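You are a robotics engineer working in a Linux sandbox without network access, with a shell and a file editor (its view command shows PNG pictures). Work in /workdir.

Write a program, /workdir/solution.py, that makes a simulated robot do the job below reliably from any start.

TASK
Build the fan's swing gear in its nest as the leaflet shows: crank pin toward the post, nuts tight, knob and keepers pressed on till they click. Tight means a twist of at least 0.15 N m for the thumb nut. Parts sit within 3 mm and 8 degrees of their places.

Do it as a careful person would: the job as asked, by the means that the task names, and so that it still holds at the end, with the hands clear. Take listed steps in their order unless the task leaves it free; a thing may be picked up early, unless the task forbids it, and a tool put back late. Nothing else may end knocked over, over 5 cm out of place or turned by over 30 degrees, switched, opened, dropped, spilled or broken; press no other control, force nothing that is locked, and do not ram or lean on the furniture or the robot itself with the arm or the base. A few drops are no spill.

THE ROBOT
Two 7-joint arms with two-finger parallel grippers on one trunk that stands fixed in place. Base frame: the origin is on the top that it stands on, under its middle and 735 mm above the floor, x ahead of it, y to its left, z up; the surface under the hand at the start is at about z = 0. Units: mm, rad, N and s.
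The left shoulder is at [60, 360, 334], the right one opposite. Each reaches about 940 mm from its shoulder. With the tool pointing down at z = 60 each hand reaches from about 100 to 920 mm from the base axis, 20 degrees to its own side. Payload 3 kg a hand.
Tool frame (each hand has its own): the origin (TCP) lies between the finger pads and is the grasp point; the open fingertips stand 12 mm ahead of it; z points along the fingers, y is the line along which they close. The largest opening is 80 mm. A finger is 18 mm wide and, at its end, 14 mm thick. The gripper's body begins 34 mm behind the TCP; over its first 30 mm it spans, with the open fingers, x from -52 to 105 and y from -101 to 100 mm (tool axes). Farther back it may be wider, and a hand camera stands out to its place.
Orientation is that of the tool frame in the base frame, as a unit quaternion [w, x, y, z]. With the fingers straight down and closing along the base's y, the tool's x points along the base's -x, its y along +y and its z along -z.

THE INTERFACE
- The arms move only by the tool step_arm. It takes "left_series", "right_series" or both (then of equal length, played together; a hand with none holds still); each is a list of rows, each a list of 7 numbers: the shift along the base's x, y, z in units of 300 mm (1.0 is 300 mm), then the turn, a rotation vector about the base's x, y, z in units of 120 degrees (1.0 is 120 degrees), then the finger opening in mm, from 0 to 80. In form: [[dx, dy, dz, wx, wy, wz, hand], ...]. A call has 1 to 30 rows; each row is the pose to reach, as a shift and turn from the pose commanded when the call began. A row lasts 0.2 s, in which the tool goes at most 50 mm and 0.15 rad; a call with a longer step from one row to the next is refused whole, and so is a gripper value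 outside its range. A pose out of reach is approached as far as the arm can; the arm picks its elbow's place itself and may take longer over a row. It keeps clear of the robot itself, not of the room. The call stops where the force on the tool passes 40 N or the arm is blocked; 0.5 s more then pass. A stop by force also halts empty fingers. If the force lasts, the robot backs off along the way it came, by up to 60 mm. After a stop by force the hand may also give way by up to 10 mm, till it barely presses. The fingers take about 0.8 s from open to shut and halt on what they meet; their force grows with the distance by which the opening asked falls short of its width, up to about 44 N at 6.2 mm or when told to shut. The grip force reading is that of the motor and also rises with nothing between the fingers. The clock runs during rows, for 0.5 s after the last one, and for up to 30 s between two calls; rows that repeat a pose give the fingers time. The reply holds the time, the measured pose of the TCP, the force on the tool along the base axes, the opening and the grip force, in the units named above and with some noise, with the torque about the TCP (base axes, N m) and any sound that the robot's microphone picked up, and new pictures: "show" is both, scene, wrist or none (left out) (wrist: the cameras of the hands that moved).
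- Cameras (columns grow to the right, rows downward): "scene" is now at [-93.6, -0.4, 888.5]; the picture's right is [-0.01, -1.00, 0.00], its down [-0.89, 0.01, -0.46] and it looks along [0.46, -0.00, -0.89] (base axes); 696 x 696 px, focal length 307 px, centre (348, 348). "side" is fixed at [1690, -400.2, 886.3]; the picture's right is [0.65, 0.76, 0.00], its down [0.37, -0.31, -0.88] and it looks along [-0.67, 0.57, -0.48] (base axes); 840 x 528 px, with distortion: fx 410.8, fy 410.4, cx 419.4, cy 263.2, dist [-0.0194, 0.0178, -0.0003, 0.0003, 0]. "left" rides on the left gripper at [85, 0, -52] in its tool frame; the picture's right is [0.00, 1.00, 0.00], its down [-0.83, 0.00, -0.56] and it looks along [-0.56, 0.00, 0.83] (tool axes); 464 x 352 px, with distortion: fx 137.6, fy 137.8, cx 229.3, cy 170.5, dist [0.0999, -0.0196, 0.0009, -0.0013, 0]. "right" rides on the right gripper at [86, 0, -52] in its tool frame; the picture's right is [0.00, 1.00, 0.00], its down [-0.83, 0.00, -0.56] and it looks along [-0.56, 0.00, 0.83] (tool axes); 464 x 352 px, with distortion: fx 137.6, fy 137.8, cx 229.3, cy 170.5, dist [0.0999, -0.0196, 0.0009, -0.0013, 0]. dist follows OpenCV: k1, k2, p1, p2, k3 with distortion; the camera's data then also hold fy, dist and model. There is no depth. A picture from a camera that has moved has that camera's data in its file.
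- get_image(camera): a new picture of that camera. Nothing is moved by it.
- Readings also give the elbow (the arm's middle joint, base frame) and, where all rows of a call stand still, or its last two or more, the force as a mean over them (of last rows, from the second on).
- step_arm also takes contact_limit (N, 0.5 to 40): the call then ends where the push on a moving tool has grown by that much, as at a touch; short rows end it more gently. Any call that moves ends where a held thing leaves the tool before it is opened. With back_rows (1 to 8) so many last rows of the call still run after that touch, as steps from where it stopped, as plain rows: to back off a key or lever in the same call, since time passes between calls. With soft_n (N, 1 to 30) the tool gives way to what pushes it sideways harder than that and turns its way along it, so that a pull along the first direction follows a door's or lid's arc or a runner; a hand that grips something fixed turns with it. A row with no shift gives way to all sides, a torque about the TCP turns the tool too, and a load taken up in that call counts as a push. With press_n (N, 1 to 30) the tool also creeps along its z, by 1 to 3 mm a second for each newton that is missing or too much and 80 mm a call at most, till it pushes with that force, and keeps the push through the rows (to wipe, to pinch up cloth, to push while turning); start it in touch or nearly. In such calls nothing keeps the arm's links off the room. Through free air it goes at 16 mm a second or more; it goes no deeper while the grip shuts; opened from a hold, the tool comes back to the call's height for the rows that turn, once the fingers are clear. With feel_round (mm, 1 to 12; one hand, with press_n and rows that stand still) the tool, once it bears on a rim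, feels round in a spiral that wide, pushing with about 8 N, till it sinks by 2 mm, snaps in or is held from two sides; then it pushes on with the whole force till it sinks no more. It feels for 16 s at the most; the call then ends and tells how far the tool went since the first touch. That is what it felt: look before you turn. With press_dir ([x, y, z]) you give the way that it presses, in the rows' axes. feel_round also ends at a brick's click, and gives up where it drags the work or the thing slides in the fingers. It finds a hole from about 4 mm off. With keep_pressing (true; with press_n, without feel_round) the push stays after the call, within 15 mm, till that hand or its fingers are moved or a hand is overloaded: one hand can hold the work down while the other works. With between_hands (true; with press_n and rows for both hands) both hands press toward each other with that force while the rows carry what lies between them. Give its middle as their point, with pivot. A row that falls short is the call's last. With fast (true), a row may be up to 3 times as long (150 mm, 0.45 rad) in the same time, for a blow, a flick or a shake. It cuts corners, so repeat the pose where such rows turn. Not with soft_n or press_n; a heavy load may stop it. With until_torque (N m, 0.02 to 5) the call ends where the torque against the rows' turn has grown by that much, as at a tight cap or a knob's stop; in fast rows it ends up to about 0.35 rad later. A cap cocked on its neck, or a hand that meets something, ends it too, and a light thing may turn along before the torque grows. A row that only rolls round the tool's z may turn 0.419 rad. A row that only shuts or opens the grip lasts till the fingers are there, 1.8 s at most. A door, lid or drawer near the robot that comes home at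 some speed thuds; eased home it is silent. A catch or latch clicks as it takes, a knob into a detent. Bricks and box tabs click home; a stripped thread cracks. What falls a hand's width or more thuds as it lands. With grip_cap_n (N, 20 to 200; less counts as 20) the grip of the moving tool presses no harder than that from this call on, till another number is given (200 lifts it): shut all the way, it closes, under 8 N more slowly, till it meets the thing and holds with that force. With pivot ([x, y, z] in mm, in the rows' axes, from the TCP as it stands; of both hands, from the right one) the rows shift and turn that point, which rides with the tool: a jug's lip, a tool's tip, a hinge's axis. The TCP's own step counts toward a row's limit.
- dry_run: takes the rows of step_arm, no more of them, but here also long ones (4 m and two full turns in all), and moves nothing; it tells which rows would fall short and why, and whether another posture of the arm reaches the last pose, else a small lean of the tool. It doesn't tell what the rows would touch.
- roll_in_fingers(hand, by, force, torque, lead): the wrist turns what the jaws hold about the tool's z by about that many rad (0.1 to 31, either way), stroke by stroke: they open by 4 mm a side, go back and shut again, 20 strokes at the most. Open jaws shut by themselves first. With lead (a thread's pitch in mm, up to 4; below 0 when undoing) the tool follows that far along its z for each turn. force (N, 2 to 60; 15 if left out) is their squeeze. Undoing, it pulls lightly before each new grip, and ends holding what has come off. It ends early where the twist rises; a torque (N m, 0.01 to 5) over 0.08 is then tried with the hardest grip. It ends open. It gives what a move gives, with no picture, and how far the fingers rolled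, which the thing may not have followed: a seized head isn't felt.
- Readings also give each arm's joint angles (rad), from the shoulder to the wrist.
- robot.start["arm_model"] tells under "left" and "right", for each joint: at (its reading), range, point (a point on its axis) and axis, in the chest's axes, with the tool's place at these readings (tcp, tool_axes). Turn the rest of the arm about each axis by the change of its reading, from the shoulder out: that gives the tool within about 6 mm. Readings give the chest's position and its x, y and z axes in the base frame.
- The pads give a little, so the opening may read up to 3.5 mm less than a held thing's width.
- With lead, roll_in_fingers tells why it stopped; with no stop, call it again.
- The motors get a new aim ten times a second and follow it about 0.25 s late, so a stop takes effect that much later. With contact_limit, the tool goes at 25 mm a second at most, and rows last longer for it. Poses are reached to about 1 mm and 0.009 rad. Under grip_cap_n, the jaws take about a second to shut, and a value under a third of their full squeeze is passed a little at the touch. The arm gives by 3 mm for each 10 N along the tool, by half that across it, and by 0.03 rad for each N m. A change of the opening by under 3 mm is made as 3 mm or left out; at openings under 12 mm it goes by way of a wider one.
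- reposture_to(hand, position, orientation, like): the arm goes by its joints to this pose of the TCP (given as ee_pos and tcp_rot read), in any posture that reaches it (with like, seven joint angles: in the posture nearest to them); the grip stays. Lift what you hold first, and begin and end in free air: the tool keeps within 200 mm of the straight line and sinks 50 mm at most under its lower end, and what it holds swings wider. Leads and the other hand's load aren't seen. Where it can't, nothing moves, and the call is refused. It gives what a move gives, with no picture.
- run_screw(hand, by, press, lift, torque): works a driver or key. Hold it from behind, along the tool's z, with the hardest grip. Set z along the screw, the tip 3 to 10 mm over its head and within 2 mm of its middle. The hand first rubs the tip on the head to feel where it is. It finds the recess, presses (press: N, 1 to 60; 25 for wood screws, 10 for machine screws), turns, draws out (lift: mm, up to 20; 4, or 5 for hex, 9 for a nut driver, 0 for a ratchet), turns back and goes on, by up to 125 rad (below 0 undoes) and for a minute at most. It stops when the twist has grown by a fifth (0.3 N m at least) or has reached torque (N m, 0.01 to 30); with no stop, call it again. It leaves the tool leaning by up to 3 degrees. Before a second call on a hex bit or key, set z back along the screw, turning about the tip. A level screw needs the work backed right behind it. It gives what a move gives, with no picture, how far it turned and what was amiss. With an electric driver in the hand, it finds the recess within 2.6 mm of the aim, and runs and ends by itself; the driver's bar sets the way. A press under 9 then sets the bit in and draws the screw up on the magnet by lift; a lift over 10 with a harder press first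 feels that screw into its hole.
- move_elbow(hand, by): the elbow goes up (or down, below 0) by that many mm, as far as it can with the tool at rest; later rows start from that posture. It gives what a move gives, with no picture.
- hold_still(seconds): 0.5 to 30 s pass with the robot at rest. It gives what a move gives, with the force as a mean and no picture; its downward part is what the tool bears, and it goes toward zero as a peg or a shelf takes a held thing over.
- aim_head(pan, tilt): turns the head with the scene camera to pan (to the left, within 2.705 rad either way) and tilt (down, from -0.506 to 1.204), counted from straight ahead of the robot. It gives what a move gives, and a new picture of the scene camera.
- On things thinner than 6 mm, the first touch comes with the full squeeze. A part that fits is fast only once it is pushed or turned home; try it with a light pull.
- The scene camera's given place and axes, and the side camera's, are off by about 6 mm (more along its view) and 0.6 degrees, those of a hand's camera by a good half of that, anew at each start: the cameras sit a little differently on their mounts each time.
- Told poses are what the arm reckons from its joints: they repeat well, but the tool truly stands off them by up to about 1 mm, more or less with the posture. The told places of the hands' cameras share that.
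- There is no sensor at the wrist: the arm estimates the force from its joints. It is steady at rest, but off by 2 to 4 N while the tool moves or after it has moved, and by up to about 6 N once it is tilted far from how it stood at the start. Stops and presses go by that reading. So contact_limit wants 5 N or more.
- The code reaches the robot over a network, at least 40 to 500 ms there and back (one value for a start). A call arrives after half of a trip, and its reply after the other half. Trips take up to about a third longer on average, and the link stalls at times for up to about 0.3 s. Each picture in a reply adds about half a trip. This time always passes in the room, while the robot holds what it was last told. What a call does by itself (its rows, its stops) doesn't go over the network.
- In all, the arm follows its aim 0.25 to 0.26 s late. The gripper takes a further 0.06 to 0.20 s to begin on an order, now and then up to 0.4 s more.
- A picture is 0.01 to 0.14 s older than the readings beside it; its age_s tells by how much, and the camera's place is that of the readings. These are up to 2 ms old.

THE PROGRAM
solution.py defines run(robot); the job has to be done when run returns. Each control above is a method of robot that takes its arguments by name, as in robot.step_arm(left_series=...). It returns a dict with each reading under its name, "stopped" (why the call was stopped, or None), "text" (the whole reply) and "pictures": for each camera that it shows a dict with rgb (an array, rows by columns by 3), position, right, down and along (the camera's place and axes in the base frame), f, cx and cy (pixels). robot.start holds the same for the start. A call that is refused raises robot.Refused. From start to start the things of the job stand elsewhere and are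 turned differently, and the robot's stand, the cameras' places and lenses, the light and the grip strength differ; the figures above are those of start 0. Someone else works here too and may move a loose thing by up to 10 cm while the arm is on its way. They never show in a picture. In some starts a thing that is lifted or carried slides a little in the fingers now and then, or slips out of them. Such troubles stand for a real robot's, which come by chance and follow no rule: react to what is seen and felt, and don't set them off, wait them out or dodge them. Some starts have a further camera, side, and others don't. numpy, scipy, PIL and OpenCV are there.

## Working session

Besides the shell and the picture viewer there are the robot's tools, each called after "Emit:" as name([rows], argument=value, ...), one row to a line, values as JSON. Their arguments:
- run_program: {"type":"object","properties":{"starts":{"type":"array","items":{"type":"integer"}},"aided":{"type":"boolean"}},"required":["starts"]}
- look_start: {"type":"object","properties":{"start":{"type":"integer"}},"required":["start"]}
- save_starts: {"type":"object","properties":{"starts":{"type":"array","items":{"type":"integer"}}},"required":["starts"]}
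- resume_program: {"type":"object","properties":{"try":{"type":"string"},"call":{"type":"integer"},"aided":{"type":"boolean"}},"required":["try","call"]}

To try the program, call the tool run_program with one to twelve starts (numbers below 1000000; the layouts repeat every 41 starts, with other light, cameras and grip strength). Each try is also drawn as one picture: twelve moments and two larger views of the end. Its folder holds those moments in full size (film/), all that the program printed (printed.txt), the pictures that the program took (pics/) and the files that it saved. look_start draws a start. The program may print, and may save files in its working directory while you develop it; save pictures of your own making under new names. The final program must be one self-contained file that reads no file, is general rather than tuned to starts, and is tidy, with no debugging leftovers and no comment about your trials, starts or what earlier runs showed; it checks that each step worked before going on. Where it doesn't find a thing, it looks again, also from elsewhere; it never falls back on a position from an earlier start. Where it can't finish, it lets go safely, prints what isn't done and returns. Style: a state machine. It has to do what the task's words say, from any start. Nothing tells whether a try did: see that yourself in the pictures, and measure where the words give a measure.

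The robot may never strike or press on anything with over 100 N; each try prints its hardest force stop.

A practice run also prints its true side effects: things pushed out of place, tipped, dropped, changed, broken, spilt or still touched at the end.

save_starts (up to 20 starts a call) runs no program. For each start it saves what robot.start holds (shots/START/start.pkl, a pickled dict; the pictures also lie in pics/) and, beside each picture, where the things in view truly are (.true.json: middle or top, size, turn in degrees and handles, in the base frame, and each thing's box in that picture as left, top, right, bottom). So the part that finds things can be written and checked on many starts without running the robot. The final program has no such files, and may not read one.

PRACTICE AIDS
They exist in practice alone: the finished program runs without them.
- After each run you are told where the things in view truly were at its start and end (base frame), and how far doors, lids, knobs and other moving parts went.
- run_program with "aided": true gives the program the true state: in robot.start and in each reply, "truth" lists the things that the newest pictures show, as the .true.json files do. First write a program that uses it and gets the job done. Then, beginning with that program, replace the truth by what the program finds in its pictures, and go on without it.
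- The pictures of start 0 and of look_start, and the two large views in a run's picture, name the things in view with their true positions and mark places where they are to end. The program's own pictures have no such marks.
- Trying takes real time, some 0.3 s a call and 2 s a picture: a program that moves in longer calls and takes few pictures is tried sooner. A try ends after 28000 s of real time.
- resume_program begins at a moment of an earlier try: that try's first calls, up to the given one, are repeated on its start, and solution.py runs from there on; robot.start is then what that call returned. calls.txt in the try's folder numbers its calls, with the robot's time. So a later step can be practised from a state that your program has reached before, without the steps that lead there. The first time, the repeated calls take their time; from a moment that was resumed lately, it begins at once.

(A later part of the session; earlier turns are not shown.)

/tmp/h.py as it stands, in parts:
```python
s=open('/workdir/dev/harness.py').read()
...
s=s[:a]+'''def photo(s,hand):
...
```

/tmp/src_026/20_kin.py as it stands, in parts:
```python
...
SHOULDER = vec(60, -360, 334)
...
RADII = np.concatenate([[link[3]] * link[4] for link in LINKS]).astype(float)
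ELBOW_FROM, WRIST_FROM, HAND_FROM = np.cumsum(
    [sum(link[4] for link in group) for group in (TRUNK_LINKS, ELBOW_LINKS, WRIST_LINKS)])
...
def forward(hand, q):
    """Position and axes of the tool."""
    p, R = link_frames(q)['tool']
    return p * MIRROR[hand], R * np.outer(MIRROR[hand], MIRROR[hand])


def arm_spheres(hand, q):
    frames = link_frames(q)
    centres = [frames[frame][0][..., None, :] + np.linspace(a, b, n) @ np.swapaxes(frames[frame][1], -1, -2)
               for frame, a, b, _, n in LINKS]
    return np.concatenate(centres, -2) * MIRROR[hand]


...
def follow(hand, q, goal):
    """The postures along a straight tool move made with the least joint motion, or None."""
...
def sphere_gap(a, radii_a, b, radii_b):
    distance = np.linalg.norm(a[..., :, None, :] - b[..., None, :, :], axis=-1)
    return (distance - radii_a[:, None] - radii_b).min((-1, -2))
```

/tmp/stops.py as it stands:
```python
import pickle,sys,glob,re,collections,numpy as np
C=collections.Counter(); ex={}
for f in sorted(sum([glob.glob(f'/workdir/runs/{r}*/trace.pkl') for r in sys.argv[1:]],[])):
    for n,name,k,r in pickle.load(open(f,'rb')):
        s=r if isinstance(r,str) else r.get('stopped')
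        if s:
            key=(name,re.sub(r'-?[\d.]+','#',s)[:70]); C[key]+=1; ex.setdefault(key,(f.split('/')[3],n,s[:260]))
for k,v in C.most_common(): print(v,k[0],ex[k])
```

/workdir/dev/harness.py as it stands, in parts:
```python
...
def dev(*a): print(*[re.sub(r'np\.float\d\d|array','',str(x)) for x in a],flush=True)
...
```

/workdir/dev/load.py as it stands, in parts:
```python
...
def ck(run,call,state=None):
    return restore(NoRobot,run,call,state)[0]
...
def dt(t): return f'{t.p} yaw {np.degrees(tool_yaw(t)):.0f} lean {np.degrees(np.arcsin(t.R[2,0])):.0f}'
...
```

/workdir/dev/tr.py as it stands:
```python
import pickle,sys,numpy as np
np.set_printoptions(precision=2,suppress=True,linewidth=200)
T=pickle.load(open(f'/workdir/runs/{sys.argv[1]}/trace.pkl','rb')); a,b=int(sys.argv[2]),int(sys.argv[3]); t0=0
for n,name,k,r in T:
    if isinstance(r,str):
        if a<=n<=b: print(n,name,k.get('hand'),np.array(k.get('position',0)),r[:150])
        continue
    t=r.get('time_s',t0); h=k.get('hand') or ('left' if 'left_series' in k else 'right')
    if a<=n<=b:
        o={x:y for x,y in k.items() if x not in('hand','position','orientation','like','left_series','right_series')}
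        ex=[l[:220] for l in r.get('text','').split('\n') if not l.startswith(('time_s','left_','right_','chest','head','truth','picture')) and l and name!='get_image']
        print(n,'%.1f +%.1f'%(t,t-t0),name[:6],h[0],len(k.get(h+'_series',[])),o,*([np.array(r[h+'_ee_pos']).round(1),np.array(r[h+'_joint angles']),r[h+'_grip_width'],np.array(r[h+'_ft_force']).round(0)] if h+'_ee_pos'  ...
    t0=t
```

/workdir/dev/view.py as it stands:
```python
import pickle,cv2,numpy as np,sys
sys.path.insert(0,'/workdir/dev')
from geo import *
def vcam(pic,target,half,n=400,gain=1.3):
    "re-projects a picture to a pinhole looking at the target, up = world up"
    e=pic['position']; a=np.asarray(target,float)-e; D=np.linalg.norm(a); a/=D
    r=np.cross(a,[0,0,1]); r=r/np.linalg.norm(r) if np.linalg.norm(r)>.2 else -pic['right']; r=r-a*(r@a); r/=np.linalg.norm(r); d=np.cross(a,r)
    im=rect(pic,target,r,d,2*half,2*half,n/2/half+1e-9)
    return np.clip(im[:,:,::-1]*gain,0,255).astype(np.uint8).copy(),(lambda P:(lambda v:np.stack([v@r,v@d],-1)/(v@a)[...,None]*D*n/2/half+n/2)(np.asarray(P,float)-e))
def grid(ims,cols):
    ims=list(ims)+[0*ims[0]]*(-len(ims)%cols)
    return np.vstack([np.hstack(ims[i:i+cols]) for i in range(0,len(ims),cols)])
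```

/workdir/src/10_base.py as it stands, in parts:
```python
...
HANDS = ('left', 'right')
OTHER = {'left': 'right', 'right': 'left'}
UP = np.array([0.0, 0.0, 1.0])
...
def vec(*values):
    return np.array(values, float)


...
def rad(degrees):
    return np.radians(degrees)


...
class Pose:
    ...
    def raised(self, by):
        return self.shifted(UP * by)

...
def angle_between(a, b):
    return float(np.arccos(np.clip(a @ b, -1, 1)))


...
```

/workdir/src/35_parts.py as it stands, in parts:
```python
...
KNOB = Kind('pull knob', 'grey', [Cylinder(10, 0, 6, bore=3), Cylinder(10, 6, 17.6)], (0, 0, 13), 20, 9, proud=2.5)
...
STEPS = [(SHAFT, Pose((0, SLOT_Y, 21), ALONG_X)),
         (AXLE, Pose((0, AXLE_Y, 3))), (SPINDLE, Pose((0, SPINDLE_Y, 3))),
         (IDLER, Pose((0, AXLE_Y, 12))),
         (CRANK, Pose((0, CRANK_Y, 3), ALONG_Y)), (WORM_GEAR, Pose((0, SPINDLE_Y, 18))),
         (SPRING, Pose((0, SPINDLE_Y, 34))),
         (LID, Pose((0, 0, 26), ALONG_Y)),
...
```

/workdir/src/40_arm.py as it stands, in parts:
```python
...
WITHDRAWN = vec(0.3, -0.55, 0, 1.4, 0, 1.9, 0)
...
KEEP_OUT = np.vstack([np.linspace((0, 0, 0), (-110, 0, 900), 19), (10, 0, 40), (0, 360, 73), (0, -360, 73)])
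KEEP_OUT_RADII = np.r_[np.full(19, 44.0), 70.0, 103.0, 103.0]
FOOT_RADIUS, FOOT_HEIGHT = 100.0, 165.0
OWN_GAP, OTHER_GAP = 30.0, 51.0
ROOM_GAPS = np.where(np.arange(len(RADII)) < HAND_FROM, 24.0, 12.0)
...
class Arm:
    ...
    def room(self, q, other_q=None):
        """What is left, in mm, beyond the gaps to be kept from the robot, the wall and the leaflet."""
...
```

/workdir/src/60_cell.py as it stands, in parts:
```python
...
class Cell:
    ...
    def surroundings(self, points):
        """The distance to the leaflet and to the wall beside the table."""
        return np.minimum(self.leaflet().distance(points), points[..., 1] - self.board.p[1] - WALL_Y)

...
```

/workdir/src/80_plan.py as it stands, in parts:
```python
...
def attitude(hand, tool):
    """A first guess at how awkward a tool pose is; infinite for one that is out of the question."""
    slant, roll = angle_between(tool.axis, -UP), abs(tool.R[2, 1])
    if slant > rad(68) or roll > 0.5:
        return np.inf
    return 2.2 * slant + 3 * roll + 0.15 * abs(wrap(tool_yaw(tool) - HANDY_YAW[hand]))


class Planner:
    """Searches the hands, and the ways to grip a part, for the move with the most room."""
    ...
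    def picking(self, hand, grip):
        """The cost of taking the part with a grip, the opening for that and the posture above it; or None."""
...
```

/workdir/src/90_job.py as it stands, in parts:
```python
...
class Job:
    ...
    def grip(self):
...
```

Emit:
run_program(starts=[13,17,10,41,42,44,46,48,49,52], aided=true)

```text
start 13: the program ran to its end; ended at 1838 s after 712 calls; force stops 0; side effects: none; picture: runs/029_start13/film.png
truly, at the start (base frame, mm): worm shaft middle [295.0, 220.0, 26.0], turned -90.0 degrees; clutch spindle middle [270.0, 300.0, 44.0], turned -90.0 degrees; idler gear middle [337.0, 334.0, 23.0], turned -14.0 degrees; crank gear middle [415.0, 276.0, 44.0], turned -59.0 degrees; worm gear middle [482.0, 242.0, 20.0], turned -88.0 degrees; gear case lid middle [490.0, -237.0, 23.0], turned 93.0 degrees; swing link middle [335.0, -150.0, 23.0], turned -90.0 degrees; thumb nut middle [202.0, -147.0, 19.0], turned -147.0 degrees; thumb nut middle [176.0, -231.0, 7.0], turned -31.0 degrees; pull knob middle [225.0, -293.0, 21.0], turned 20.0 degrees; link keeper middle [390.0, -377.0, 6.0], turned -116.0 degrees; swing gear leaflet middle [632.0, 50.0, 133.0], turned -90.0 degrees
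truly, at the end (base frame, mm): worm shaft middle [355.0, 101.0, 33.0], turned -91.0 degrees; clutch spindle middle [361.0, 82.0, 47.0], turned -72.0 degrees; idler gear middle [360.0, 56.0, 35.0], turned 5.0 degrees; crank gear middle [360.0, 26.0, 47.0], turned -90.0 degrees; gear case lid middle [360.0, 55.0, 49.0], turned -90.0 degrees; swing link middle [360.0, -10.0, 67.0], turned -91.0 degrees; thumb nut middle [401.0, 49.0, 66.0], turned -163.0 degrees; thumb nut middle [319.0, 50.0, 66.0], turned 137.0 degrees; pull knob middle [361.0, 82.0, 79.0], turned -169.0 degrees; link keeper middle [390.0, -377.0, 6.0], turned -116.0 degrees
step 13 t 1838 cpu 392 ['0 the right arm was stopped: stopped (right hand):', '13 no grip on the keeper', '13 no grip on the keeper', '13 no grip on the keeper', '13 no grip on the keeper', '13 no grip on the keeper', '13 no grip on the keeper', '13 no grip on the keeper']

start 17: the program ran to its end; ended at 1590 s after 514 calls; force stops 0; side effects: none; picture: runs/029_start17/film.png
truly, at the start (base frame, mm): worm shaft middle [295.0, 120.0, 26.0], turned -90.0 degrees; clutch spindle middle [270.0, 200.0, 44.0], turned -90.0 degrees; idler gear middle [407.0, 354.0, 23.0], turned 21.0 degrees; crank gear middle [504.0, 208.0, 44.0], turned 75.0 degrees; worm gear middle [335.0, 167.0, 20.0], turned 12.0 degrees; gear case lid middle [446.0, -390.0, 23.0], turned -131.0 degrees; swing link middle [335.0, -250.0, 23.0], turned -90.0 degrees; thumb nut middle [293.0, -313.0, 19.0], turned 145.0 degrees; pull knob middle [261.0, -368.0, 21.0], turned -139.0 degrees; link keeper middle [470.0, -270.0, 18.0], turned -151.0 degrees; link keeper middle [335.0, -405.0, 18.0], turned -90.0 degrees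; swing gear leaflet middle [632.0, -50.0, 133.0], turned -90.0 degrees; gear case middle [360.0, -68.0, 45.0], turned -90.0 degrees; swing gear board middle [360.0, -50.0, 14.0], turned -90.0 degrees
truly, at the end (base frame, mm): worm shaft middle [355.0, 2.0, 33.0], turned -90.0 degrees; idler gear middle [360.0, -44.0, 35.0], turned 27.0 degrees; crank gear middle [360.0, -74.0, 47.0], turned -87.0 degrees; worm gear middle [360.0, -18.0, 38.0], turned 68.0 degrees; gear case lid middle [360.0, -44.0, 49.0], turned -90.0 degrees; swing link middle [335.0, -250.0, 23.0], turned -90.0 degrees; thumb nut middle [401.0, -50.0, 66.0], turned 150.0 degrees; thumb nut middle [175.0, -394.0, 7.0], turned -137.0 degrees; pull knob middle [261.0, -368.0, 21.0], turned -139.0 degrees
step 9 t 1590 cpu 504 ['9 the right arm did not get through: stopped in ro', '9 no grip on the thumb nut', '9 no grip on the thumb nut', '9 no grip on the thumb nut', '9 no grip on the thumb nut', '9 no grip on the thumb nut', '9 no grip on the thumb nut', '9 no grip on the thumb nut']

start 10: the program ran to its end; ended at 1466 s after 582 calls; force stops 0; side effects: none; picture: runs/029_start10/film.png
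truly, at the start (base frame, mm): worm shaft middle [294.0, 170.0, 26.0], turned -90.0 degrees; clutch spindle middle [270.0, 250.0, 44.0], turned -90.0 degrees; idler gear middle [490.0, 311.0, 23.0], turned 105.0 degrees; crank gear middle [362.0, 419.0, 44.0], turned -26.0 degrees; worm gear middle [377.0, 206.0, 20.0], turned -117.0 degrees; gear case lid middle [481.0, -306.0, 23.0], turned 104.0 degrees; swing link middle [335.0, -200.0, 23.0], turned -90.0 degrees; thumb nut middle [215.0, -251.0, 19.0], turned 142.0 degrees; thumb nut middle [253.0, -401.0, 19.0], turned 32.0 degrees; pull knob middle [185.0, -400.0, 9.0], turned 100.0 degrees; link keeper middle [405.0, -466.0, 6.0], turned 114.0 degrees; link keeper middle [374.0, -375.0, 18.0], turned -18.0 degrees; swing gear leaflet middle [632.0, 0.0, 133.0], turned -90.0 degrees; gear case middle [360.0, -18.0, 45.0], turned -90.0 degrees; swing gear board middle [360.0, 0.0, 14.0], turned -90.0 degrees
truly, at the end (base frame, mm): worm shaft middle [354.0, 51.0, 33.0], turned -90.0 degrees; clutch spindle middle [360.0, 32.0, 47.0], turned -68.0 degrees; idler gear middle [360.0, 5.0, 35.0], turned 105.0 degrees; crank gear middle [360.0, -24.0, 47.0], turned -87.0 degrees; worm gear middle [360.0, 32.0, 38.0], turned -82.0 degrees; gear case lid middle [361.0, 5.0, 49.0], turned -90.0 degrees; swing link middle [360.0, -60.0, 67.0], turned -91.0 degrees; thumb nut middle [401.0, 0.0, 66.0], turned 13.0 degrees; thumb nut middle [319.0, 0.0, 66.0], turned -126.0 degrees; pull knob middle [360.0, 32.0, 79.0], turned 169.0 degrees; link keeper middle [360.0, -31.0, 75.0], turned 164.0 degrees; link keeper middle [360.0, -88.0, 75.0], turned 19.0 degrees
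step 14 t 1466 cpu 315 []

start 41: the program ran to its end; ended at 2122 s after 746 calls; force stops 0; side effects: none; picture: runs/029_start41/film.png
truly, at the start (base frame, mm): worm shaft middle [294.0, 220.0, 26.0], turned -90.0 degrees; clutch spindle middle [270.0, 300.0, 44.0], turned -90.0 degrees; idler gear middle [428.0, 297.0, 23.0], turned 142.0 degrees; crank gear middle [338.0, 314.0, 44.0], turned -12.0 degrees; worm gear middle [417.0, 244.0, 20.0], turned 165.0 degrees; gear case lid middle [430.0, -175.0, 23.0], turned -90.0 degrees; swing link middle [335.0, -150.0, 23.0], turned -90.0 degrees; thumb nut middle [259.0, -103.0, 19.0], turned -156.0 degrees; thumb nut middle [140.0, -249.0, 7.0], turned 85.0 degrees; pull knob middle [204.0, -385.0, 9.0], turned 158.0 degrees; link keeper middle [477.0, -273.0, 18.0], turned -108.0 degrees; link keeper middle [331.0, -378.0, 6.0], turned -165.0 degrees; swing gear leaflet middle [632.0, 50.0, 133.0], turned -90.0 degrees; gear case middle [360.0, 32.0, 45.0], turned -90.0 degrees; swing gear board middle [360.0, 50.0, 14.0], turned -90.0 degrees
truly, at the end (base frame, mm): worm shaft middle [355.0, 101.0, 33.0], turned -91.0 degrees; clutch spindle middle [360.0, 82.0, 47.0], turned -72.0 degrees; crank gear middle [360.0, 26.0, 47.0], turned -90.0 degrees; gear case lid middle [361.0, 56.0, 49.0], turned -91.0 degrees; swing link middle [360.0, -10.0, 67.0], turned -91.0 degrees; thumb nut middle [401.0, 50.0, 66.0], turned -154.0 degrees; thumb nut middle [319.0, 51.0, 66.0], turned 157.0 degrees; pull knob middle [204.0, -385.0, 9.0], turned 158.0 degrees; link keeper middle [477.0, -273.0, 18.0], turned -109.0 degrees; link keeper middle [331.0, -378.0, 6.0], turned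 -165.0 degrees
step 11 t 2122 cpu 617 ['1 the right arm was stopped: stopped (right hand):', '11 the right arm did not get through: out of reach', '11 the right arm did not get through: out of reach', '11 the right arm did not get through: out of reach', '11 the right arm did not get through: out of reach', '11 the right arm did not get through: out of reach', '11 the right arm did not get through: out of reach', '11 the right arm did not get through: out of reach']

start 42: the program ran to its end; ended at 1543 s after 622 calls; force stops 0; side effects: none; picture: runs/029_start42/film.png
truly, at the start (base frame, mm): worm shaft middle [294.0, 120.0, 26.0], turned -90.0 degrees; clutch spindle middle [270.0, 200.0, 44.0], turned -90.0 degrees; idler gear middle [405.0, 319.0, 23.0], turned 19.0 degrees; crank gear middle [361.0, 212.0, 44.0], turned -36.0 degrees; worm gear middle [499.0, 28.0, 20.0], turned -34.0 degrees; gear case lid middle [430.0, -275.0, 23.0], turned -90.0 degrees; swing link middle [335.0, -250.0, 23.0], turned -90.0 degrees; thumb nut middle [238.0, -245.0, 19.0], turned -55.0 degrees; pull knob middle [189.0, -345.0, 9.0], turned 80.0 degrees; link keeper middle [363.0, -436.0, 18.0], turned 50.0 degrees; link keeper middle [416.0, -363.0, 18.0], turned 66.0 degrees; swing gear leaflet middle [632.0, -50.0, 133.0], turned -90.0 degrees; gear case middle [360.0, -68.0, 45.0], turned -90.0 degrees; swing gear board middle [360.0, -50.0, 14.0], turned -90.0 degrees
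truly, at the end (base frame, mm): worm shaft middle [354.0, 1.0, 33.0], turned -90.0 degrees; clutch spindle middle [360.0, -18.0, 47.0], turned -76.0 degrees; idler gear middle [360.0, -44.0, 35.0], turned 39.0 degrees; crank gear middle [359.0, -74.0, 47.0], turned -89.0 degrees; gear case lid middle [360.0, -45.0, 49.0], turned -90.0 degrees; swing link middle [360.0, -109.0, 67.0], turned -90.0 degrees; thumb nut middle [401.0, -50.0, 66.0], turned 1.0 degrees; thumb nut middle [319.0, -50.0, 66.0], turned -111.0 degrees; pull knob middle [360.0, -18.0, 79.0], turned 178.0 degrees; link keeper middle [360.0, -138.0, 75.0], turned 92.0 degrees; link keeper middle [360.0, -81.0, 75.0], turned 107.0 degrees
step 14 t 1543 cpu 318 ['4 the right arm did not get through: stopped in ro', '8 the left arm did not get through: stopped in row']

start 44: the simulator could not run this start; take another

start 46: the program ran to its end; ended at 2188 s after 1035 calls; force stops 0; side effects: none; picture: runs/029_start46/film.png
truly, at the start (base frame, mm): worm shaft middle [294.0, 220.0, 26.0], turned -90.0 degrees; clutch spindle middle [270.0, 300.0, 44.0], turned -90.0 degrees; idler gear middle [495.0, 351.0, 23.0], turned -116.0 degrees; crank gear middle [323.0, 329.0, 44.0], turned -113.0 degrees; worm gear middle [482.0, 144.0, 20.0], turned 64.0 degrees; gear case lid middle [455.0, -177.0, 23.0], turned 75.0 degrees; swing link middle [335.0, -150.0, 23.0], turned -90.0 degrees; thumb nut middle [153.0, -77.0, 7.0], turned -1.0 degrees; thumb nut middle [279.0, -277.0, 19.0], turned -15.0 degrees; pull knob middle [164.0, -237.0, 9.0], turned -10.0 degrees; swing gear leaflet middle [634.0, 38.0, 133.0], turned -90.0 degrees; gear case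 middle [360.0, 32.0, 45.0], turned -90.0 degrees; swing gear board middle [360.0, 50.0, 14.0], turned -90.0 degrees
truly, at the end (base frame, mm): worm shaft middle [353.0, 101.0, 33.0], turned -90.0 degrees; clutch spindle middle [360.0, 82.0, 47.0], turned -94.0 degrees; idler gear middle [360.0, 55.0, 35.0], turned -115.0 degrees; crank gear middle [359.0, 26.0, 47.0], turned -90.0 degrees; gear case lid middle [360.0, 55.0, 49.0], turned -91.0 degrees; swing link middle [359.0, -10.0, 67.0], turned -90.0 degrees; thumb nut middle [400.0, 50.0, 66.0], turned 33.0 degrees; thumb nut middle [319.0, 50.0, 67.0], turned -134.0 degrees; pull knob middle [360.0, 82.0, 79.0], turned 50.0 degrees; link keeper middle [359.0, -38.0, 75.0], turned -90.0 degrees; link keeper middle [359.0, 19.0, 75.0], turned 91.0 degrees
step 14 t 2188 cpu 335 ['8 the left arm did not get through: stopped in row', '9 the nut does not get tight', '9 the nut does not get tight', '9 the nut does not get tight', '9 the nut does not get tight']

start 48: the program ran to its end; ended at 1553 s after 583 calls; force stops 0; side effects: none; picture: runs/029_start48/film.png
truly, at the start (base frame, mm): worm shaft middle [294.0, 220.0, 26.0], turned -90.0 degrees; clutch spindle middle [270.0, 300.0, 44.0], turned -90.0 degrees; idler gear middle [360.0, 358.0, 23.0], turned 158.0 degrees; crank gear middle [447.0, 409.0, 44.0], turned -88.0 degrees; worm gear middle [444.0, -75.0, 20.0], turned -130.0 degrees; gear case lid middle [442.0, -210.0, 23.0], turned 12.0 degrees; swing link middle [335.0, -150.0, 23.0], turned -90.0 degrees; thumb nut middle [214.0, -189.0, 19.0], turned -153.0 degrees; thumb nut middle [276.0, -361.0, 19.0], turned -111.0 degrees; pull knob middle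 [176.0, -283.0, 9.0], turned -154.0 degrees; link keeper middle [420.0, -307.0, 18.0], turned -4.0 degrees; link keeper middle [343.0, -363.0, 18.0], turned -103.0 degrees; swing gear leaflet middle [632.0, 50.0, 133.0], turned -90.0 degrees; gear case middle [360.0, 32.0, 45.0], turned -90.0 degrees; swing gear board middle [360.0, 50.0, 14.0], turned -90.0 degrees
truly, at the end (base frame, mm): worm shaft middle [353.0, 101.0, 33.0], turned -90.0 degrees; clutch spindle middle [360.0, 82.0, 47.0], turned -70.0 degrees; idler gear middle [359.0, 56.0, 35.0], turned 128.0 degrees; crank gear middle [360.0, 26.0, 47.0], turned -91.0 degrees; gear case lid middle [360.0, 56.0, 49.0], turned -90.0 degrees; swing link middle [360.0, -10.0, 67.0], turned -90.0 degrees; thumb nut middle [400.0, 50.0, 66.0], turned -128.0 degrees; thumb nut middle [318.0, 50.0, 66.0], turned -99.0 degrees; pull knob middle [360.0, 82.0, 79.0], turned -83.0 degrees; link keeper middle [360.0, 19.0, 75.0], turned -44.0 degrees; link keeper middle [360.0, -38.0, 75.0], turned -163.0 degrees
step 14 t 1553 cpu 339 ['5 the worm gear is not where it was']

start 49: the program ran to its end; ended at 1619 s after 611 calls; force stops 0; side effects: none; picture: runs/029_start49/film.png
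truly, at the start (base frame, mm): worm shaft middle [295.0, 220.0, 26.0], turned -90.0 degrees; clutch spindle middle [270.0, 300.0, 44.0], turned -90.0 degrees; idler gear middle [467.0, 354.0, 23.0], turned 21.0 degrees; crank gear middle [370.0, 380.0, 44.0], turned 9.0 degrees; worm gear middle [505.0, 76.0, 20.0], turned -163.0 degrees; gear case lid middle [430.0, -175.0, 23.0], turned -90.0 degrees; swing link middle [335.0, -150.0, 23.0], turned -90.0 degrees; thumb nut middle [221.0, -176.0, 19.0], turned -11.0 degrees; thumb nut middle [209.0, -355.0, 19.0], turned -19.0 degrees; pull knob middle [251.0, -337.0, 21.0], turned 135.0 degrees; link keeper middle [422.0, -338.0, 18.0], turned -67.0 degrees; link keeper middle [416.0, -303.0, 18.0], turned -122.0 degrees; swing gear leaflet middle [638.0, 41.0, 133.0], turned -90.0 degrees; gear case middle [360.0, 32.0, 45.0], turned -90.0 degrees; swing gear board middle [360.0, 50.0, 14.0], turned -90.0 degrees
truly, at the end (base frame, mm): worm shaft middle [355.0, 101.0, 33.0], turned -90.0 degrees; clutch spindle middle [360.0, 82.0, 47.0], turned -71.0 degrees; idler gear middle [360.0, 56.0, 35.0], turned 21.0 degrees; crank gear middle [360.0, 25.0, 47.0], turned -89.0 degrees; worm gear middle [360.0, 82.0, 38.0], turned -83.0 degrees; gear case lid middle [361.0, 55.0, 49.0], turned -90.0 degrees; swing link middle [360.0, -10.0, 67.0], turned -90.0 degrees; thumb nut middle [401.0, 50.0, 66.0], turned -25.0 degrees; thumb nut middle [319.0, 50.0, 66.0], turned 132.0 degrees; pull knob middle [360.0, 82.0, 79.0], turned -125.0 degrees; link keeper middle [360.0, -38.0, 75.0], turned -66.0 degrees; link keeper middle [360.0, 18.0, 75.0], turned -118.0 degrees
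step 14 t 1619 cpu 318 []

start 52: the program ran to its end; ended at 1722 s after 623 calls; force stops 0; side effects: none; picture: runs/029_start52/film.png
truly, at the start (base frame, mm): worm shaft middle [295.0, 120.0, 26.0], turned -90.0 degrees; clutch spindle middle [270.0, 200.0, 44.0], turned -90.0 degrees; idler gear middle [390.0, 309.0, 23.0], turned 85.0 degrees; crank gear middle [348.0, 195.0, 44.0], turned -82.0 degrees; worm gear middle [475.0, 129.0, 20.0], turned 56.0 degrees; gear case lid middle [431.0, -426.0, 23.0], turned 10.0 degrees; swing link middle [335.0, -250.0, 23.0], turned -90.0 degrees; thumb nut middle [294.0, -182.0, 19.0], turned -79.0 degrees; thumb nut middle [279.0, -406.0, 19.0], turned 38.0 degrees; pull knob middle [203.0, -323.0, 21.0], turned 135.0 degrees; link keeper middle [471.0, -333.0, 18.0], turned 53.0 degrees; link keeper middle [415.0, -295.0, 18.0], turned -112.0 degrees; swing gear leaflet middle [632.0, -50.0, 133.0], turned -90.0 degrees; gear case middle [360.0, -68.0, 45.0], turned -90.0 degrees; swing gear board middle [360.0, -50.0, 14.0], turned -90.0 degrees
truly, at the end (base frame, mm): worm shaft middle [355.0, 1.0, 33.0], turned -90.0 degrees; clutch spindle middle [360.0, -18.0, 47.0], turned -79.0 degrees; idler gear middle [361.0, -43.0, 35.0], turned 85.0 degrees; crank gear middle [361.0, -74.0, 47.0], turned -89.0 degrees; gear case lid middle [361.0, -45.0, 49.0], turned -90.0 degrees; swing link middle [361.0, -109.0, 67.0], turned -91.0 degrees; thumb nut middle [401.0, -50.0, 66.0], turned -145.0 degrees; thumb nut middle [319.0, -50.0, 66.0], turned -29.0 degrees; pull knob middle [361.0, -18.0, 79.0], turned 57.0 degrees; link keeper middle [360.0, -138.0, 75.0], turned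 88.0 degrees; link keeper middle [361.0, -81.0, 75.0], turned -162.0 degrees
step 14 t 1722 cpu 360 ['11 the left arm was stopped: stopped (left hand): ']
```

```bash
cd /workdir; cat > /tmp/t.sh <<'E'
#!/bin/bash
# context round the n-th TROUBLE
grep -n -B${3:-6} -A${4:-6} -m${2:-1} TROUBLE /workdir/runs/$1/dev.txt | sed -E 's/\(\(\[/[/g; s/\]\)/]/g; s/ +/ /g' | cut -c1-230
E
chmod +x /tmp/t.sh; /tmp/t.sh 029_start41 4 4 3; python3 /tmp/stops.py 029
```

```text
92- width 5.0 [-0.6 0.8 0.5] [ 0.41 -0.02 0.1 ]
93- in hand TRUE [[-0.85, 1.33, -0.81], (-90.0, 0))]
94-[184] t=350 cpu=67 pic=47 step 1 idler axle: carry
95- SOUND 187 ['stopped (right hand): the held thing left the tool; the commanded pose is now the measured one']
96: TROUBLE 1 the right arm was stopped: stopped (right hand): the held thing left the tool; the commanded pose is now the measured one
97-[187] t=354 cpu=67 pic=47 step 1 idler axle: recover
98-[189] t=356 cpu=67 pic=47 step 1 idler axle: survey
99- sighting idler axle [348.54 225.46 17.06] 0.57
--
349-[552] t=1421 cpu=370 pic=119 step 10 link: next_step
350-[552] t=1421 cpu=370 pic=119 step 11 pull knob: choose
351- plan 9.69 True right [ 207.83 -380.54 22.01] yaw 50 lean 45 -> [364.23 85.73 91.51] yaw 40 lean 45
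352-[552] t=1421 cpu=388 pic=119 step 11 pull knob: approach
353: TROUBLE 11 the right arm did not get through: out of reach
354-[556] t=1454 cpu=388 pic=119 step 11 pull knob: recover
355-[558] t=1458 cpu=388 pic=119 step 11 pull knob: survey
356- sighting pull knob [ 205.29 -383.59 17.06] 0.67
--
366- fit pull knob [ 204.79 -384.36 8.94] [0. 0. 1.] 0 [1.69 0.74 0.84] [[ 204., -385., 9.], 158.0, 0)]
367-[576] t=1503 cpu=398 pic=123 step 11 pull knob: choose
368- plan 11.92 True right [ 207.96 -380.56 22.01] yaw 50 lean 45 -> [364.23 85.73 91.51] yaw 40 lean 45
369-[576] t=1503 cpu=419 pic=123 step 11 pull knob: approach
370: TROUBLE 11 the right arm did not get through: out of reach
371-[579] t=1538 cpu=419 pic=123 step 11 pull knob: recover
372-[581] t=1542 cpu=419 pic=123 step 11 pull knob: survey
373- sighting pull knob [ 204.4 -384.49 17.06] 0.66
--
383- fit pull knob [ 204.61 -384.31 8.89] [0. 0. 1.] 0 [1.7 0.76 0.84] [[ 204., -385., 9.], 158.0, 0)]
384-[599] t=1588 cpu=428 pic=127 step 11 pull knob: choose
385- plan 13.88 True right [ 207.8 -380.52 22.01] yaw 50 lean 45 -> [364.23 85.73 91.51] yaw 40 lean 45
386-[599] t=1588 cpu=449 pic=127 step 11 pull knob: approach
387: TROUBLE 11 the right arm did not get through: out of reach
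388-[601] t=1620 cpu=449 pic=127 step 11 pull knob: recover
389-[603] t=1626 cpu=449 pic=127 step 11 pull knob: survey
390- sighting pull knob [ 208.66 -383.13 17.06] 0.68
48 step_arm ('029_start10', 206, "stopped in row 11 (right hand): the force on the tool changed by as much as was asked; the commanded pose now lies on the row's line, as far along as the tool got")
45 step_arm ('029_start10', 254, "stopped in row 10 (left hand): the force on the tool changed by as much as was asked; the commanded pose now lies on the row's line, as far along as the tool got")
16 roll_in_fingers ('029_start10', 374, 'the twist at the wrist rose to the torque asked for')
13 reposture_to ('029_start10', 411, 'refused it found no way there; nothing moved')
13 step_arm ('029_start10', 420, 'stopped in row 3 (right hand): it sank and bears again, or is held from two sides; the commanded pose is now the measured one')
11 step_arm ('029_start10', 255, 'stopped in row 3 (left hand): it sank and bears again, or is held from two sides; the commanded pose is now the measured one')
6 step_arm ('029_start13', 410, 'stopped in row 5 (left hand): the torque grew by the amount asked; the commanded pose is now the measured one')
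2 reposture_to ('029_start13', 160, 'stopped (right hand): the held thing left the tool; the commanded pose is now the measured one')
2 step_arm ('029_start17', 409, 'stopped in row 4 (right hand): the held thing left the tool; the commanded pose is now the measured one')
2 step_arm ('029_start42', 364, 'stopped in row 4 (left hand): the held thing left the tool; the commanded pose is now the measured one')
1 step_arm ('029_start52', 419, 'stopped in row 5 (right hand): the torque grew by the amount asked; the commanded pose is now the measured one')
1 reposture_to ('029_start52', 468, 'stopped (left hand): the held thing left the tool; the commanded pose is now the measured one')
```

```bash
cd /workdir; python3 dev/tr.py 029_start41 553 557 | cut -c1-420; grep -h -A1 "step 11 pull knob: choose" runs/0{19,20,21,22,23}_start0/dev.txt | cut -c1-200; cat > /tmp/room.py <<'E'
def parts(a,q,other_q=None):
    q=np.atleast_2d(q); self=a
    other_q=WITHDRAWN if other_q is None else other_q
    spheres = arm_spheres(self.hand, q)
    far, far_radii = spheres[:, WRIST_FROM:], RADII[WRIST_FROM:]
    moving, radii = spheres[:, ELBOW_FROM - 8:], RADII[ELBOW_FROM - 8:]
    other = arm_spheres(OTHER[self.hand], other_q)
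    from_foot = np.hypot(far[..., 0] - SHOULDER[0], np.abs(far[..., 1]) + SHOULDER[1]) - FOOT_RADIUS
    foot = np.hypot(np.maximum(from_foot, 0), np.maximum(far[..., 2] - FOOT_HEIGHT, 0)) - far_radii
    gaps = [sphere_gap(spheres[:, :ELBOW_FROM], RADII[:ELBOW_FROM], far, far_radii) - OWN_GAP,
                sphere_gap(moving, radii, other, RADII) - OTHER_GAP,
                sphere_gap(moving, radii, KEEP_OUT, KEEP_OUT_RADII), foot.min(1),
                (self.cell.surroundings(moving) - radii - ROOM_GAPS[ELBOW_FROM - 8:]).min(1),
                (spheres[:, ELBOW_FROM:HAND_FROM, 2] - RADII[ELBOW_FROM:HAND_FROM]).min(1) - 60]
    return np.array(gaps).T
E
cat > /tmp/k1.py <<'E'
exec(open('/workdir/dev/load.py').read()); exec(open('/tmp/room.py').read())
j=ck('029_start41',552,'approach'); c=j.cell; a=c.arms['right']
t=j.part.pose@j.plan.grip.pose
print(j.plan.pick_posture,forward('right',j.plan.pick_posture)[0],parts(a,j.plan.pick_posture))
for n,name,k,r in pickle.load(open('runs/029_start41/trace.pkl','rb')):
    if 553<=n<=557 and not isinstance(r,str): print(n,r['right_ee_pos'],parts(a,r['right_joint angles']))
E
python3 /tmp/k1.py
```

```text
553 1445.7 +24.7 repost l 0 {} [345.7 271.2 803.7] [ 0.28 -0.56  0.01  1.41  0.01  1.9  -0.  ] 79.9 [-2.  0. -0.]
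554 1449.1 +3.4 repost r 0 {} [ 277.5 -389.7  121.3] [ 0.03 -0.12  0.17  2.89 -0.51  1.08 -0.27] 79.5 [-0.  3. -1.]
555 1453.4 +4.3 step_a r 4 {'contact_limit': 14} [ 213.3 -380.9   57.2] [ 0.04  0.07  0.18  3.01 -0.63  0.84 -0.03] 30.7 [-0.  3. -2.] right hand out of reach, approached as far as the arm can: row 4 (row 4: the arm would meet the robot's body; short by 8.0 mm and 0.0 rad) right joints allow a turn about the tool's z of: [0.349, 0.0]
556 1454.3 +0.9 step_a r 2 {'contact_limit': 14} [ 213.4 -380.9   57.3] [ 0.04  0.07  0.18  3.01 -0.63  0.84 -0.04] 30.7 [-1.  3. -1.] right hand out of reach, approached as far as the arm can: row 1 (row 1: the arm would meet the robot's body; short by 13.0 mm and 0.0 rad) right joints allow a turn about the tool's z of: [0.349, 0.0]
557 1455.5 +1.2 step_a r 1 {} [ 213.4 -380.9   57.3] [ 0.04  0.07  0.18  3.01 -0.63  0.84 -0.04] 38.6 [-0.  3. -2.] right joints allow a turn about the tool's z of: [0.349, 0.0]
[-0.01 -0.12  0.21  2.89 -0.5   1.08 -0.28] [ 277.16 -390.18  121.97] [[ 62.49 432.06 107.58  59.99 105.44 116.96]]
553 [346.1, -271.2, 803.9] [[198.11 293.63 106.4  632.94  91.03 530.84]]
554 [277.5, -389.7, 121.3] [[ 62.46 432.02 107.45  60.94 105.48 116.73]]
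555 [213.3, -380.9, 57.2] [[ 13.76 418.45  58.52   3.62 105.49  52.57]]
556 [213.4, -380.9, 57.3] [[ 13.67 418.45  58.45   3.52 105.49  52.57]]
557 [213.4, -380.9, 57.3] [[ 13.67 418.45  58.45   3.52 105.49  52.57]]grep: runs/019_start0/dev.txt: No such file or directory
grep: runs/022_start0/dev.txt: No such file or directory
grep: runs/023_start0/dev.txt: No such file or directory
```

```bash
cd /workdir; cat > /tmp/k5.py <<'E'
exec(open('/workdir/dev/load.py').read())
import re
rows=[]
for f in sorted(glob.glob('runs/*/trace.pkl')):
    for n,name,k,r in pickle.load(open(f,'rb')):
        if isinstance(r,str) or name=='get_image': continue
        for h in HANDS:
            if name=='step_arm' and f'{h}_series' in k or k.get('hand')==h:
                q=vec(*r[f'{h}_joint angles']); s=arm_spheres(h,q); far=s[WRIST_FROM:]; rr=RADII[WRIST_FROM:]
                ff=np.hypot(far[:,0]-60,np.abs(far[:,1])-360)-100
                foot=np.hypot(np.maximum(ff,0),np.maximum(far[:,2]-165,0))-rr
                lim="robot's body" in r['text']
                if foot.min()<9 or lim and foot.min()<30:
                    i=foot.argmin(); rows.append((round(foot.min(),1),int(i+WRIST_FROM),far[i].round(),h[0],'own' if (far[i,1]>0)==(h=='left') else 'oth',name[:4],'LIMIT' if lim else '',f.split('/')[1],n,r[f'{h}_grip_width']))
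for r in sorted(rows,key=lambda r:r[0]): print(*r)
print([ (i,RADII[i]) for i in range(WRIST_FROM,len(RADII))])
E
python3 /tmp/k5.py | awk '{k=$2" "$8" "$(NF-2)" "$9; if(c[k]++<2) print}' | head -70
```

```text
-6.8 40 [  -6. -252.  136.] r own step  025_start17 65 35.4
-6.0 40 [ 186. -346.  163.] r own step LIMIT 028_start8 74 79.9
-5.0 40 [ 186. -346.  172.] r own step  028_start8 76 79.9
-4.6 34 [ 108. -238.   87.] l oth step LIMIT 025_start17 363 36.1
-4.4 40 [  10. -241.  130.] r own step LIMIT 025_start17 87 35.4
-4.3 43 [  57. -252.   25.] l oth step LIMIT 025_start17 351 36.1
-4.0 39 [  51. -228.   98.] r own step LIMIT 025_start17 178 35.4
-4.0 40 [ 187. -345.  172.] r own repo  028_start8 73 79.9
-3.9 40 [ 182. -402.  152.] r own step  029_start17 402 36.3
-3.8 39 [  54. -228.   89.] r own step LIMIT 025_start17 186 35.4
-3.8 40 [ 182. -402.  153.] r own step  029_start17 401 36.3
-2.4 34 [  63. -226.  101.] l oth step LIMIT 025_start17 398 36.1
-1.1 39 [  73. -226.   89.] l oth step LIMIT 025_start17 274 36.1
-0.9 39 [ 105. -233.   91.] l oth step LIMIT 025_start17 284 36.1
-0.8 42 [ 199. -397.  174.] l oth step  028_start10 300 38.7
-0.8 34 [ 180. -422.   89.] l oth step  028_start8 1379 35.6
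-0.8 34 [ 180. -422.   89.] l oth step  028_start8 1380 23.9
-0.7 42 [ 116. -226.  106.] l oth step LIMIT 025_start17 457 36.1
-0.4 40 [ 168. -283.  134.] l oth step  020_start15 104 80.0
-0.4 34 [  68. -225.  107.] r own step LIMIT 025_start17 20 35.4
-0.3 34 [  46. -225.  112.] r own step LIMIT 025_start17 30 35.4
-0.3 42 [ 201. -397.  147.] l oth step LIMIT 028_start10 298 30.8
0.4 40 [ 192. -341.  146.] r own step LIMIT 027_start1 118 80.0
0.5 39 [ 121. -239.  174.] r own repo  020_start4 34 79.9
0.6 40 [ 193. -345.  150.] l oth step  020_start1 128 80.0
0.6 42 [  79. -215.   88.] l oth step LIMIT 025_start17 337 36.1
0.6 40 [ 192. -342.  171.] r own step  027_start1 117 80.0
0.7 42 [ 183. -282.  175.] r own repo  024_start6 34 80.0
0.7 43 [  62. -247.   35.] l oth step  025_start17 345 36.1
0.7 42 [ 199. -397.  180.] l oth repo  028_start10 297 80.0
0.9 42 [ 204. -336.  174.] l oth repo  020_start9 36 79.9
1.1 34 [  64. -223.   94.] r own step  026_start6 382 35.5
1.1 40 [ 190. -327.  131.] r own step  028_start11 235 24.0
1.2 40 [169. 439. 158.] r oth step  021_start4 172 16.6
1.2 40 [ 177. -294.  140.] l oth step  027_start7 114 79.9
1.3 34 [  65. -223.   94.] r own step  026_start6 384 35.5
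1.3 34 [ 181. -422.  176.] l oth repo  028_start8 1375 79.7
1.4 40 [169. 439. 159.] r oth step  021_start4 174 16.6
1.4 34 [  63. -224.  175.] r own repo  026_start6 381 79.8
1.4 40 [ 190. -327.  114.] r own step  028_start11 236 24.0
1.5 42 [ 185. -283.  175.] r own repo  026_start4 34 79.9
1.6 34 [ 106. -231.  173.] r own repo  026_start6 389 23.9
1.7 40 [ 175. -289.  150.] r own step  028_start15 294 35.9
1.8 40 [ 190. -397.  141.] r own step  021_start10 144 80.0
1.8 40 [ 175. -289.  152.] r own step  028_start15 293 35.9
2.0 42 [ 185. -282.  175.] r own repo  026_start18 34 80.0
2.1 40 [ 194. -342.  141.] r own step  021_start1 116 80.0
2.2 40 [ 189. -397.  171.] r own step  021_start10 146 80.0
2.2 42 [ 184. -281.  175.] r own repo  026_start6 34 80.0
2.2 40 [ 190. -398.  141.] r own step  029_start10 125 80.0
2.3 39 [ 185. -301.  159.] r own step  029_start41 581 39.3
2.3 39 [ 185. -301.  159.] r own step  029_start41 651 39.3
2.4 39 [ 193. -322.  106.] r own step  026_start14 478 31.3
2.5 40 [ 193. -388.  134.] l oth step  020_start0 157 79.9
2.6 39 [ 193. -322.   99.] r own step  026_start14 479 31.3
2.6 40 [ 193. -338.  172.] r own step  029_start42 125 79.9
2.8 40 [ 194. -338.  141.] r own step  029_start42 123 79.9
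2.9 40 [ 194. -342.  172.] r own step  021_start1 115 80.0
2.9 40 [ 192. -326.  131.] r own step  029_start52 294 24.3
3.0 42 [ 186. -282.  175.] r own repo  021_start4 34 79.9
3.0 39 [ 130. -242.  175.] r own step  028_start11 239 11.3
3.1 40 [ 190. -399.  171.] r own step  029_start10 124 80.0
3.3 40 [ 194. -333.  144.] l oth step  020_start9 147 79.9
3.3 40 [ 192. -395.  141.] r own step  028_start10 118 80.0
3.4 39 [199. 348. 110.] r oth step  026_start18 160 15.6
3.4 40 [ 192. -324.  131.] r own step  029_start52 296 24.3
3.7 40 [ 197. -361.  139.] l oth step  021_start8 71 79.9
3.7 42 [198. 301. 100.] l own step  027_start5 192 15.8
3.8 34 [ 188. -305.   99.] l oth step  021_start5 401 31.4
3.9 40 [ 187. -351.  190.] l oth repo  021_start10 67 80.0
```

```bash
cd /workdir; cat > /tmp/k2.py <<'E'
exec(open('/workdir/dev/load.py').read()); exec(open('/tmp/room.py').read())
j=ck('029_start41',552,'choose'); c=j.cell
part=[p for p in c.loose if p.kind is KNOB][0]
pl=Planner(c,part,c.case.pose@STEPS[11][1],[])
print(part.centre)
res=[]
for h in HANDS:
  for g in pl.grips:
    t=part.pose@g.pose
    if attitude(h,t)<9 and g.cost==0 and angle_between(t.axis,-UP)<rad(51):
        f=pl.picking(h,g)
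        if f:
            q=f[1][1]; p=follow(h,q,t.raised(30)); p=follow(h,p[-1],t)
            res.append((round(f[0]+attitude(h,t),2),h,dt(t),parts(c.arms[h],p[-1])[0,:4]))
for r in sorted(res,key=lambda r:r[0])[:25]: print(*r)
E
python3 /tmp/k2.py;  grep -h -A1 "step 11 pull knob: choose" runs/*_start0/dev.txt | cut -c1-200
```

```text
[ 204.65 -384.33    8.86]
```

```bash
cd /workdir; /tmp/t.sh 029_start17 2 12 16; python3 dev/tr.py 029_start17 400 411 | cut -c1-330
```

```text
251-[388] t=1095 cpu=286 pic=91 step 8 thumb nut: verify
252- near seat [ 0.04 -0.02 0.58] [-1.95 -0.14 -0. ] 0.8 TRUE [[-0.01, 0.49, -1.53], (150.0, 0)), [-212.01, -343.51, -58.53], (-58.0, 29))]
253-[397] t=1114 cpu=287 pic=93 step 8 thumb nut: next_step
254-[397] t=1114 cpu=287 pic=93 step 9 thumb nut: choose
255- plan 17.47 False right [ 190.9 -394.82 19.96] yaw -8 lean 44 -> [ 383. -350.04 31.27] yaw 0 lean 53
256-[397] t=1114 cpu=293 pic=93 step 9 thumb nut: approach
257- near [ 1.08 -0.21 0. ] [-0. 0. -0.01] 0.82 [ 190.58 -393.88 9.4 ] [[401., -50., 66.], 150.0, 0), [ 189., -394., 9.], -58.0, 29)]
258-[404] t=1139 cpu=294 pic=94 step 9 thumb nut: grip
259- width 23.0 [ 1.3 -1.6 1.8] [0.82 0.93 0.14]
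260- in hand TRUE [[ 1.31, -0.42, 2.72], (-52.0, 33))]
261-[407] t=1143 cpu=294 pic=95 step 9 thumb nut: carry
262- SOUND 409 ['stopped in row 4 (right hand): the held thing left the tool; the commanded pose is now the measured one']
263: TROUBLE 9 the right arm did not get through: stopped in row 4 (right hand): the held thing left the tool; the commanded pose is now the measured one
264-[409] t=1147 cpu=294 pic=95 step 9 thumb nut: recover
265-[412] t=1151 cpu=294 pic=95 step 9 thumb nut: survey
266- sighting thumb nut [ 175.88 -394.85 17.7 ] 0.61
267- inspect thumb nut [ 175.88 -394.85 5.7 ] 0.62
268- inspect thumb nut [ 175.88 -394.85 5.7 ] 0.62
269- fit thumb nut [ 176.18 -393.59 9. ] [ 0. -0. -1.] -18 [1.61 0.81 0.64] [[401., -50., 66.], 150.0, 0), [ 175., -394., 7.], -137.0, 180)]
270-[425] t=1190 cpu=298 pic=98 step 9 thumb nut: choose
271: TROUBLE 9 no grip on the thumb nut
272-[425] t=1190 cpu=316 pic=98 step 9 thumb nut: recover
273-[426] t=1210 cpu=316 pic=98 step 9 thumb nut: survey
274- sighting thumb nut [ 186.95 -391.33 17.7 ] 0.66
275- inspect thumb nut [ 176.64 -394.27 5.7 ] 0.55
276- inspect thumb nut [ 175.17 -394.27 5.7 ] 0.61
277- fit thumb nut [ 175.2 -394.63 8.19] [ 0. -0. -1.] 147 [1.8 0.85 0.73] [[401., -50., 66.], 150.0, 0), [ 175., -394., 7.], -137.0, 180)]
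278-[437] t=1239 cpu=322 pic=101 step 9 thumb nut: choose
279- TROUBLE 9 no grip on the thumb nut
280-[437] t=1239 cpu=343 pic=101 step 9 thumb nut: recover
281-[438] t=1263 cpu=343 pic=101 step 9 thumb nut: survey
282- sighting thumb nut [ 185.26 -390.91 17.7 ] 0.66
283- inspect thumb nut [ 174.95 -395.33 5.7 ] 0.55
284- inspect thumb nut [ 174.95 -395.33 5.7 ] 0.62
285- fit thumb nut [ 174.97 -394.68 7.89] [ 0. -0. -1.] -23 [1.76 0.84 0.71] [[401., -50., 66.], 150.0, 0), [ 175., -394., 7.], -137.0, 180)]
286-[449] t=1291 cpu=348 pic=104 step 9 thumb nut: choose
287- TROUBLE 9 no grip on the thumb nut
400 1131.3 +2.3 repost r 0 {} [ 224.6 -403.5  118.9] [-0.23 -0.14 -0.02  2.92 -0.02  1.13 -0.14] 79.8 [ 3. -2.  1.]
401 1135.5 +4.2 step_a r 4 {'contact_limit': 14} [ 191.2 -394.    49.9] [-0.22  0.11 -0.02  2.98 -0.01  0.82 -0.13] 36.3 [ 1. -1.  1.] right joints allow a turn about the tool's z of: [1.222, -0.873]
402 1136.9 +1.4 step_a r 2 {'contact_limit': 14} [ 191.2 -394.    49. ] [-0.22  0.12 -0.02  2.98 -0.01  0.82 -0.13] 36.3 [ 1. -2.  1.] right joints allow a turn about the tool's z of: [1.222, -0.873]
403 1136.9 +0.0 get_im r 0 {'camera': 'right'}
404 1139.0 +2.1 step_a r 1 {} [ 192.2 -394.1   49.1] [-0.22  0.12 -0.02  2.98 -0.01  0.82 -0.13] 36.3 [ 0. -2.  2.] right joints allow a turn about the tool's z of: [1.222, -0.873]
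405 1141.5 +2.5 step_a r 7 {'contact_limit': 10} [ 192.6 -394.1   19.9] [-0.22  0.26 -0.02  2.94 -0.01  0.71 -0.13] 36.3 [ 0. -2.  1.] right joints allow a turn about the tool's z of: [1.222, -0.873]
406 1142.9 +1.4 step_a r 1 {} [ 192.8 -394.1   20.1] [-0.22  0.26 -0.02  2.94 -0.01  0.71 -0.14] 23.0 [ 1. -2.  2.] right joints allow a turn about the tool's z of: [1.222, -0.873]
407 1142.9 +0.0 get_im r 0 {'camera': 'right'}
408 1145.1 +2.2 step_a r 2 {} [ 191.7 -394.    49.6] [-0.22  0.11 -0.02  2.98 -0.01  0.82 -0.13] 23.0 [ 1. -1. -1.] right joints allow a turn about the tool's z of: [1.222, -0.873]
409 1146.8 +1.7 step_a r 4 {} [ 220.9 -402.   108.7] [-0.22 -0.1  -0.02  2.93 -0.02  1.09 -0.13] 0.0 [ 1. -2.  0.] right joints allow a turn about the tool's z of: [2.094, -3.491] stopped in row 4 (right hand): the held thing left the tool; the commanded pose is now the measured one
410 1148.4 +1.6 step_a r 1 {} [ 221.  -401.9  108.6] [-0.22 -0.1  -0.02  2.92 -0.02  1.09 -0.13] 29.9 [ 1. -2.  0.] right joints allow a turn about the tool's z of: [2.094, -3.491]
411 1149.8 +1.4 step_a r 1 {} [ 221.  -401.9  108.6] [-0.22 -0.1  -0.02  2.92 -0.02  1.09 -0.13] 38.0 [ 1. -2.  0.] right joints allow a turn about the tool's z of: [2.094, -3.491]
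```

```bash
cd /workdir; sed -i 's/attitude(h,t)<9 and g.cost==0 and angle_between(t.axis,-UP)<rad(51)/attitude(h,t)<9/' /tmp/k2.py; time python3 /tmp/k2.py; ls runs | grep -E "start0$"; grep -h "fit pull knob" runs/*_start0/dev.txt | cut -c1-120
```

```text
[ 204.65 -384.33    8.86]
6.66 right [ 207.83 -380.54   22.01] yaw 50 lean 45 [  9.4  419.33  50.86  -1.86]
002_start0
003_start0
004_start0
017_start0
020_start0
021_start0
022_start0
023_start0
027_start0
  fit pull knob [ 204.78 -384.7     9.01] [0. 0. 1.] 0 [2.   0.91 0.7 ] [(([ 204., -385.,    9.]), 158.0, 0)]
  fit pull knob [ 204.92 -384.49    9.1 ] [0. 0. 1.] 0 [1.99 0.89 0.71] [(([ 204., -385.,    9.]), 158.0, 0)]
real	0m17.332s
user	0m17.507s
sys	0m0.028s
```

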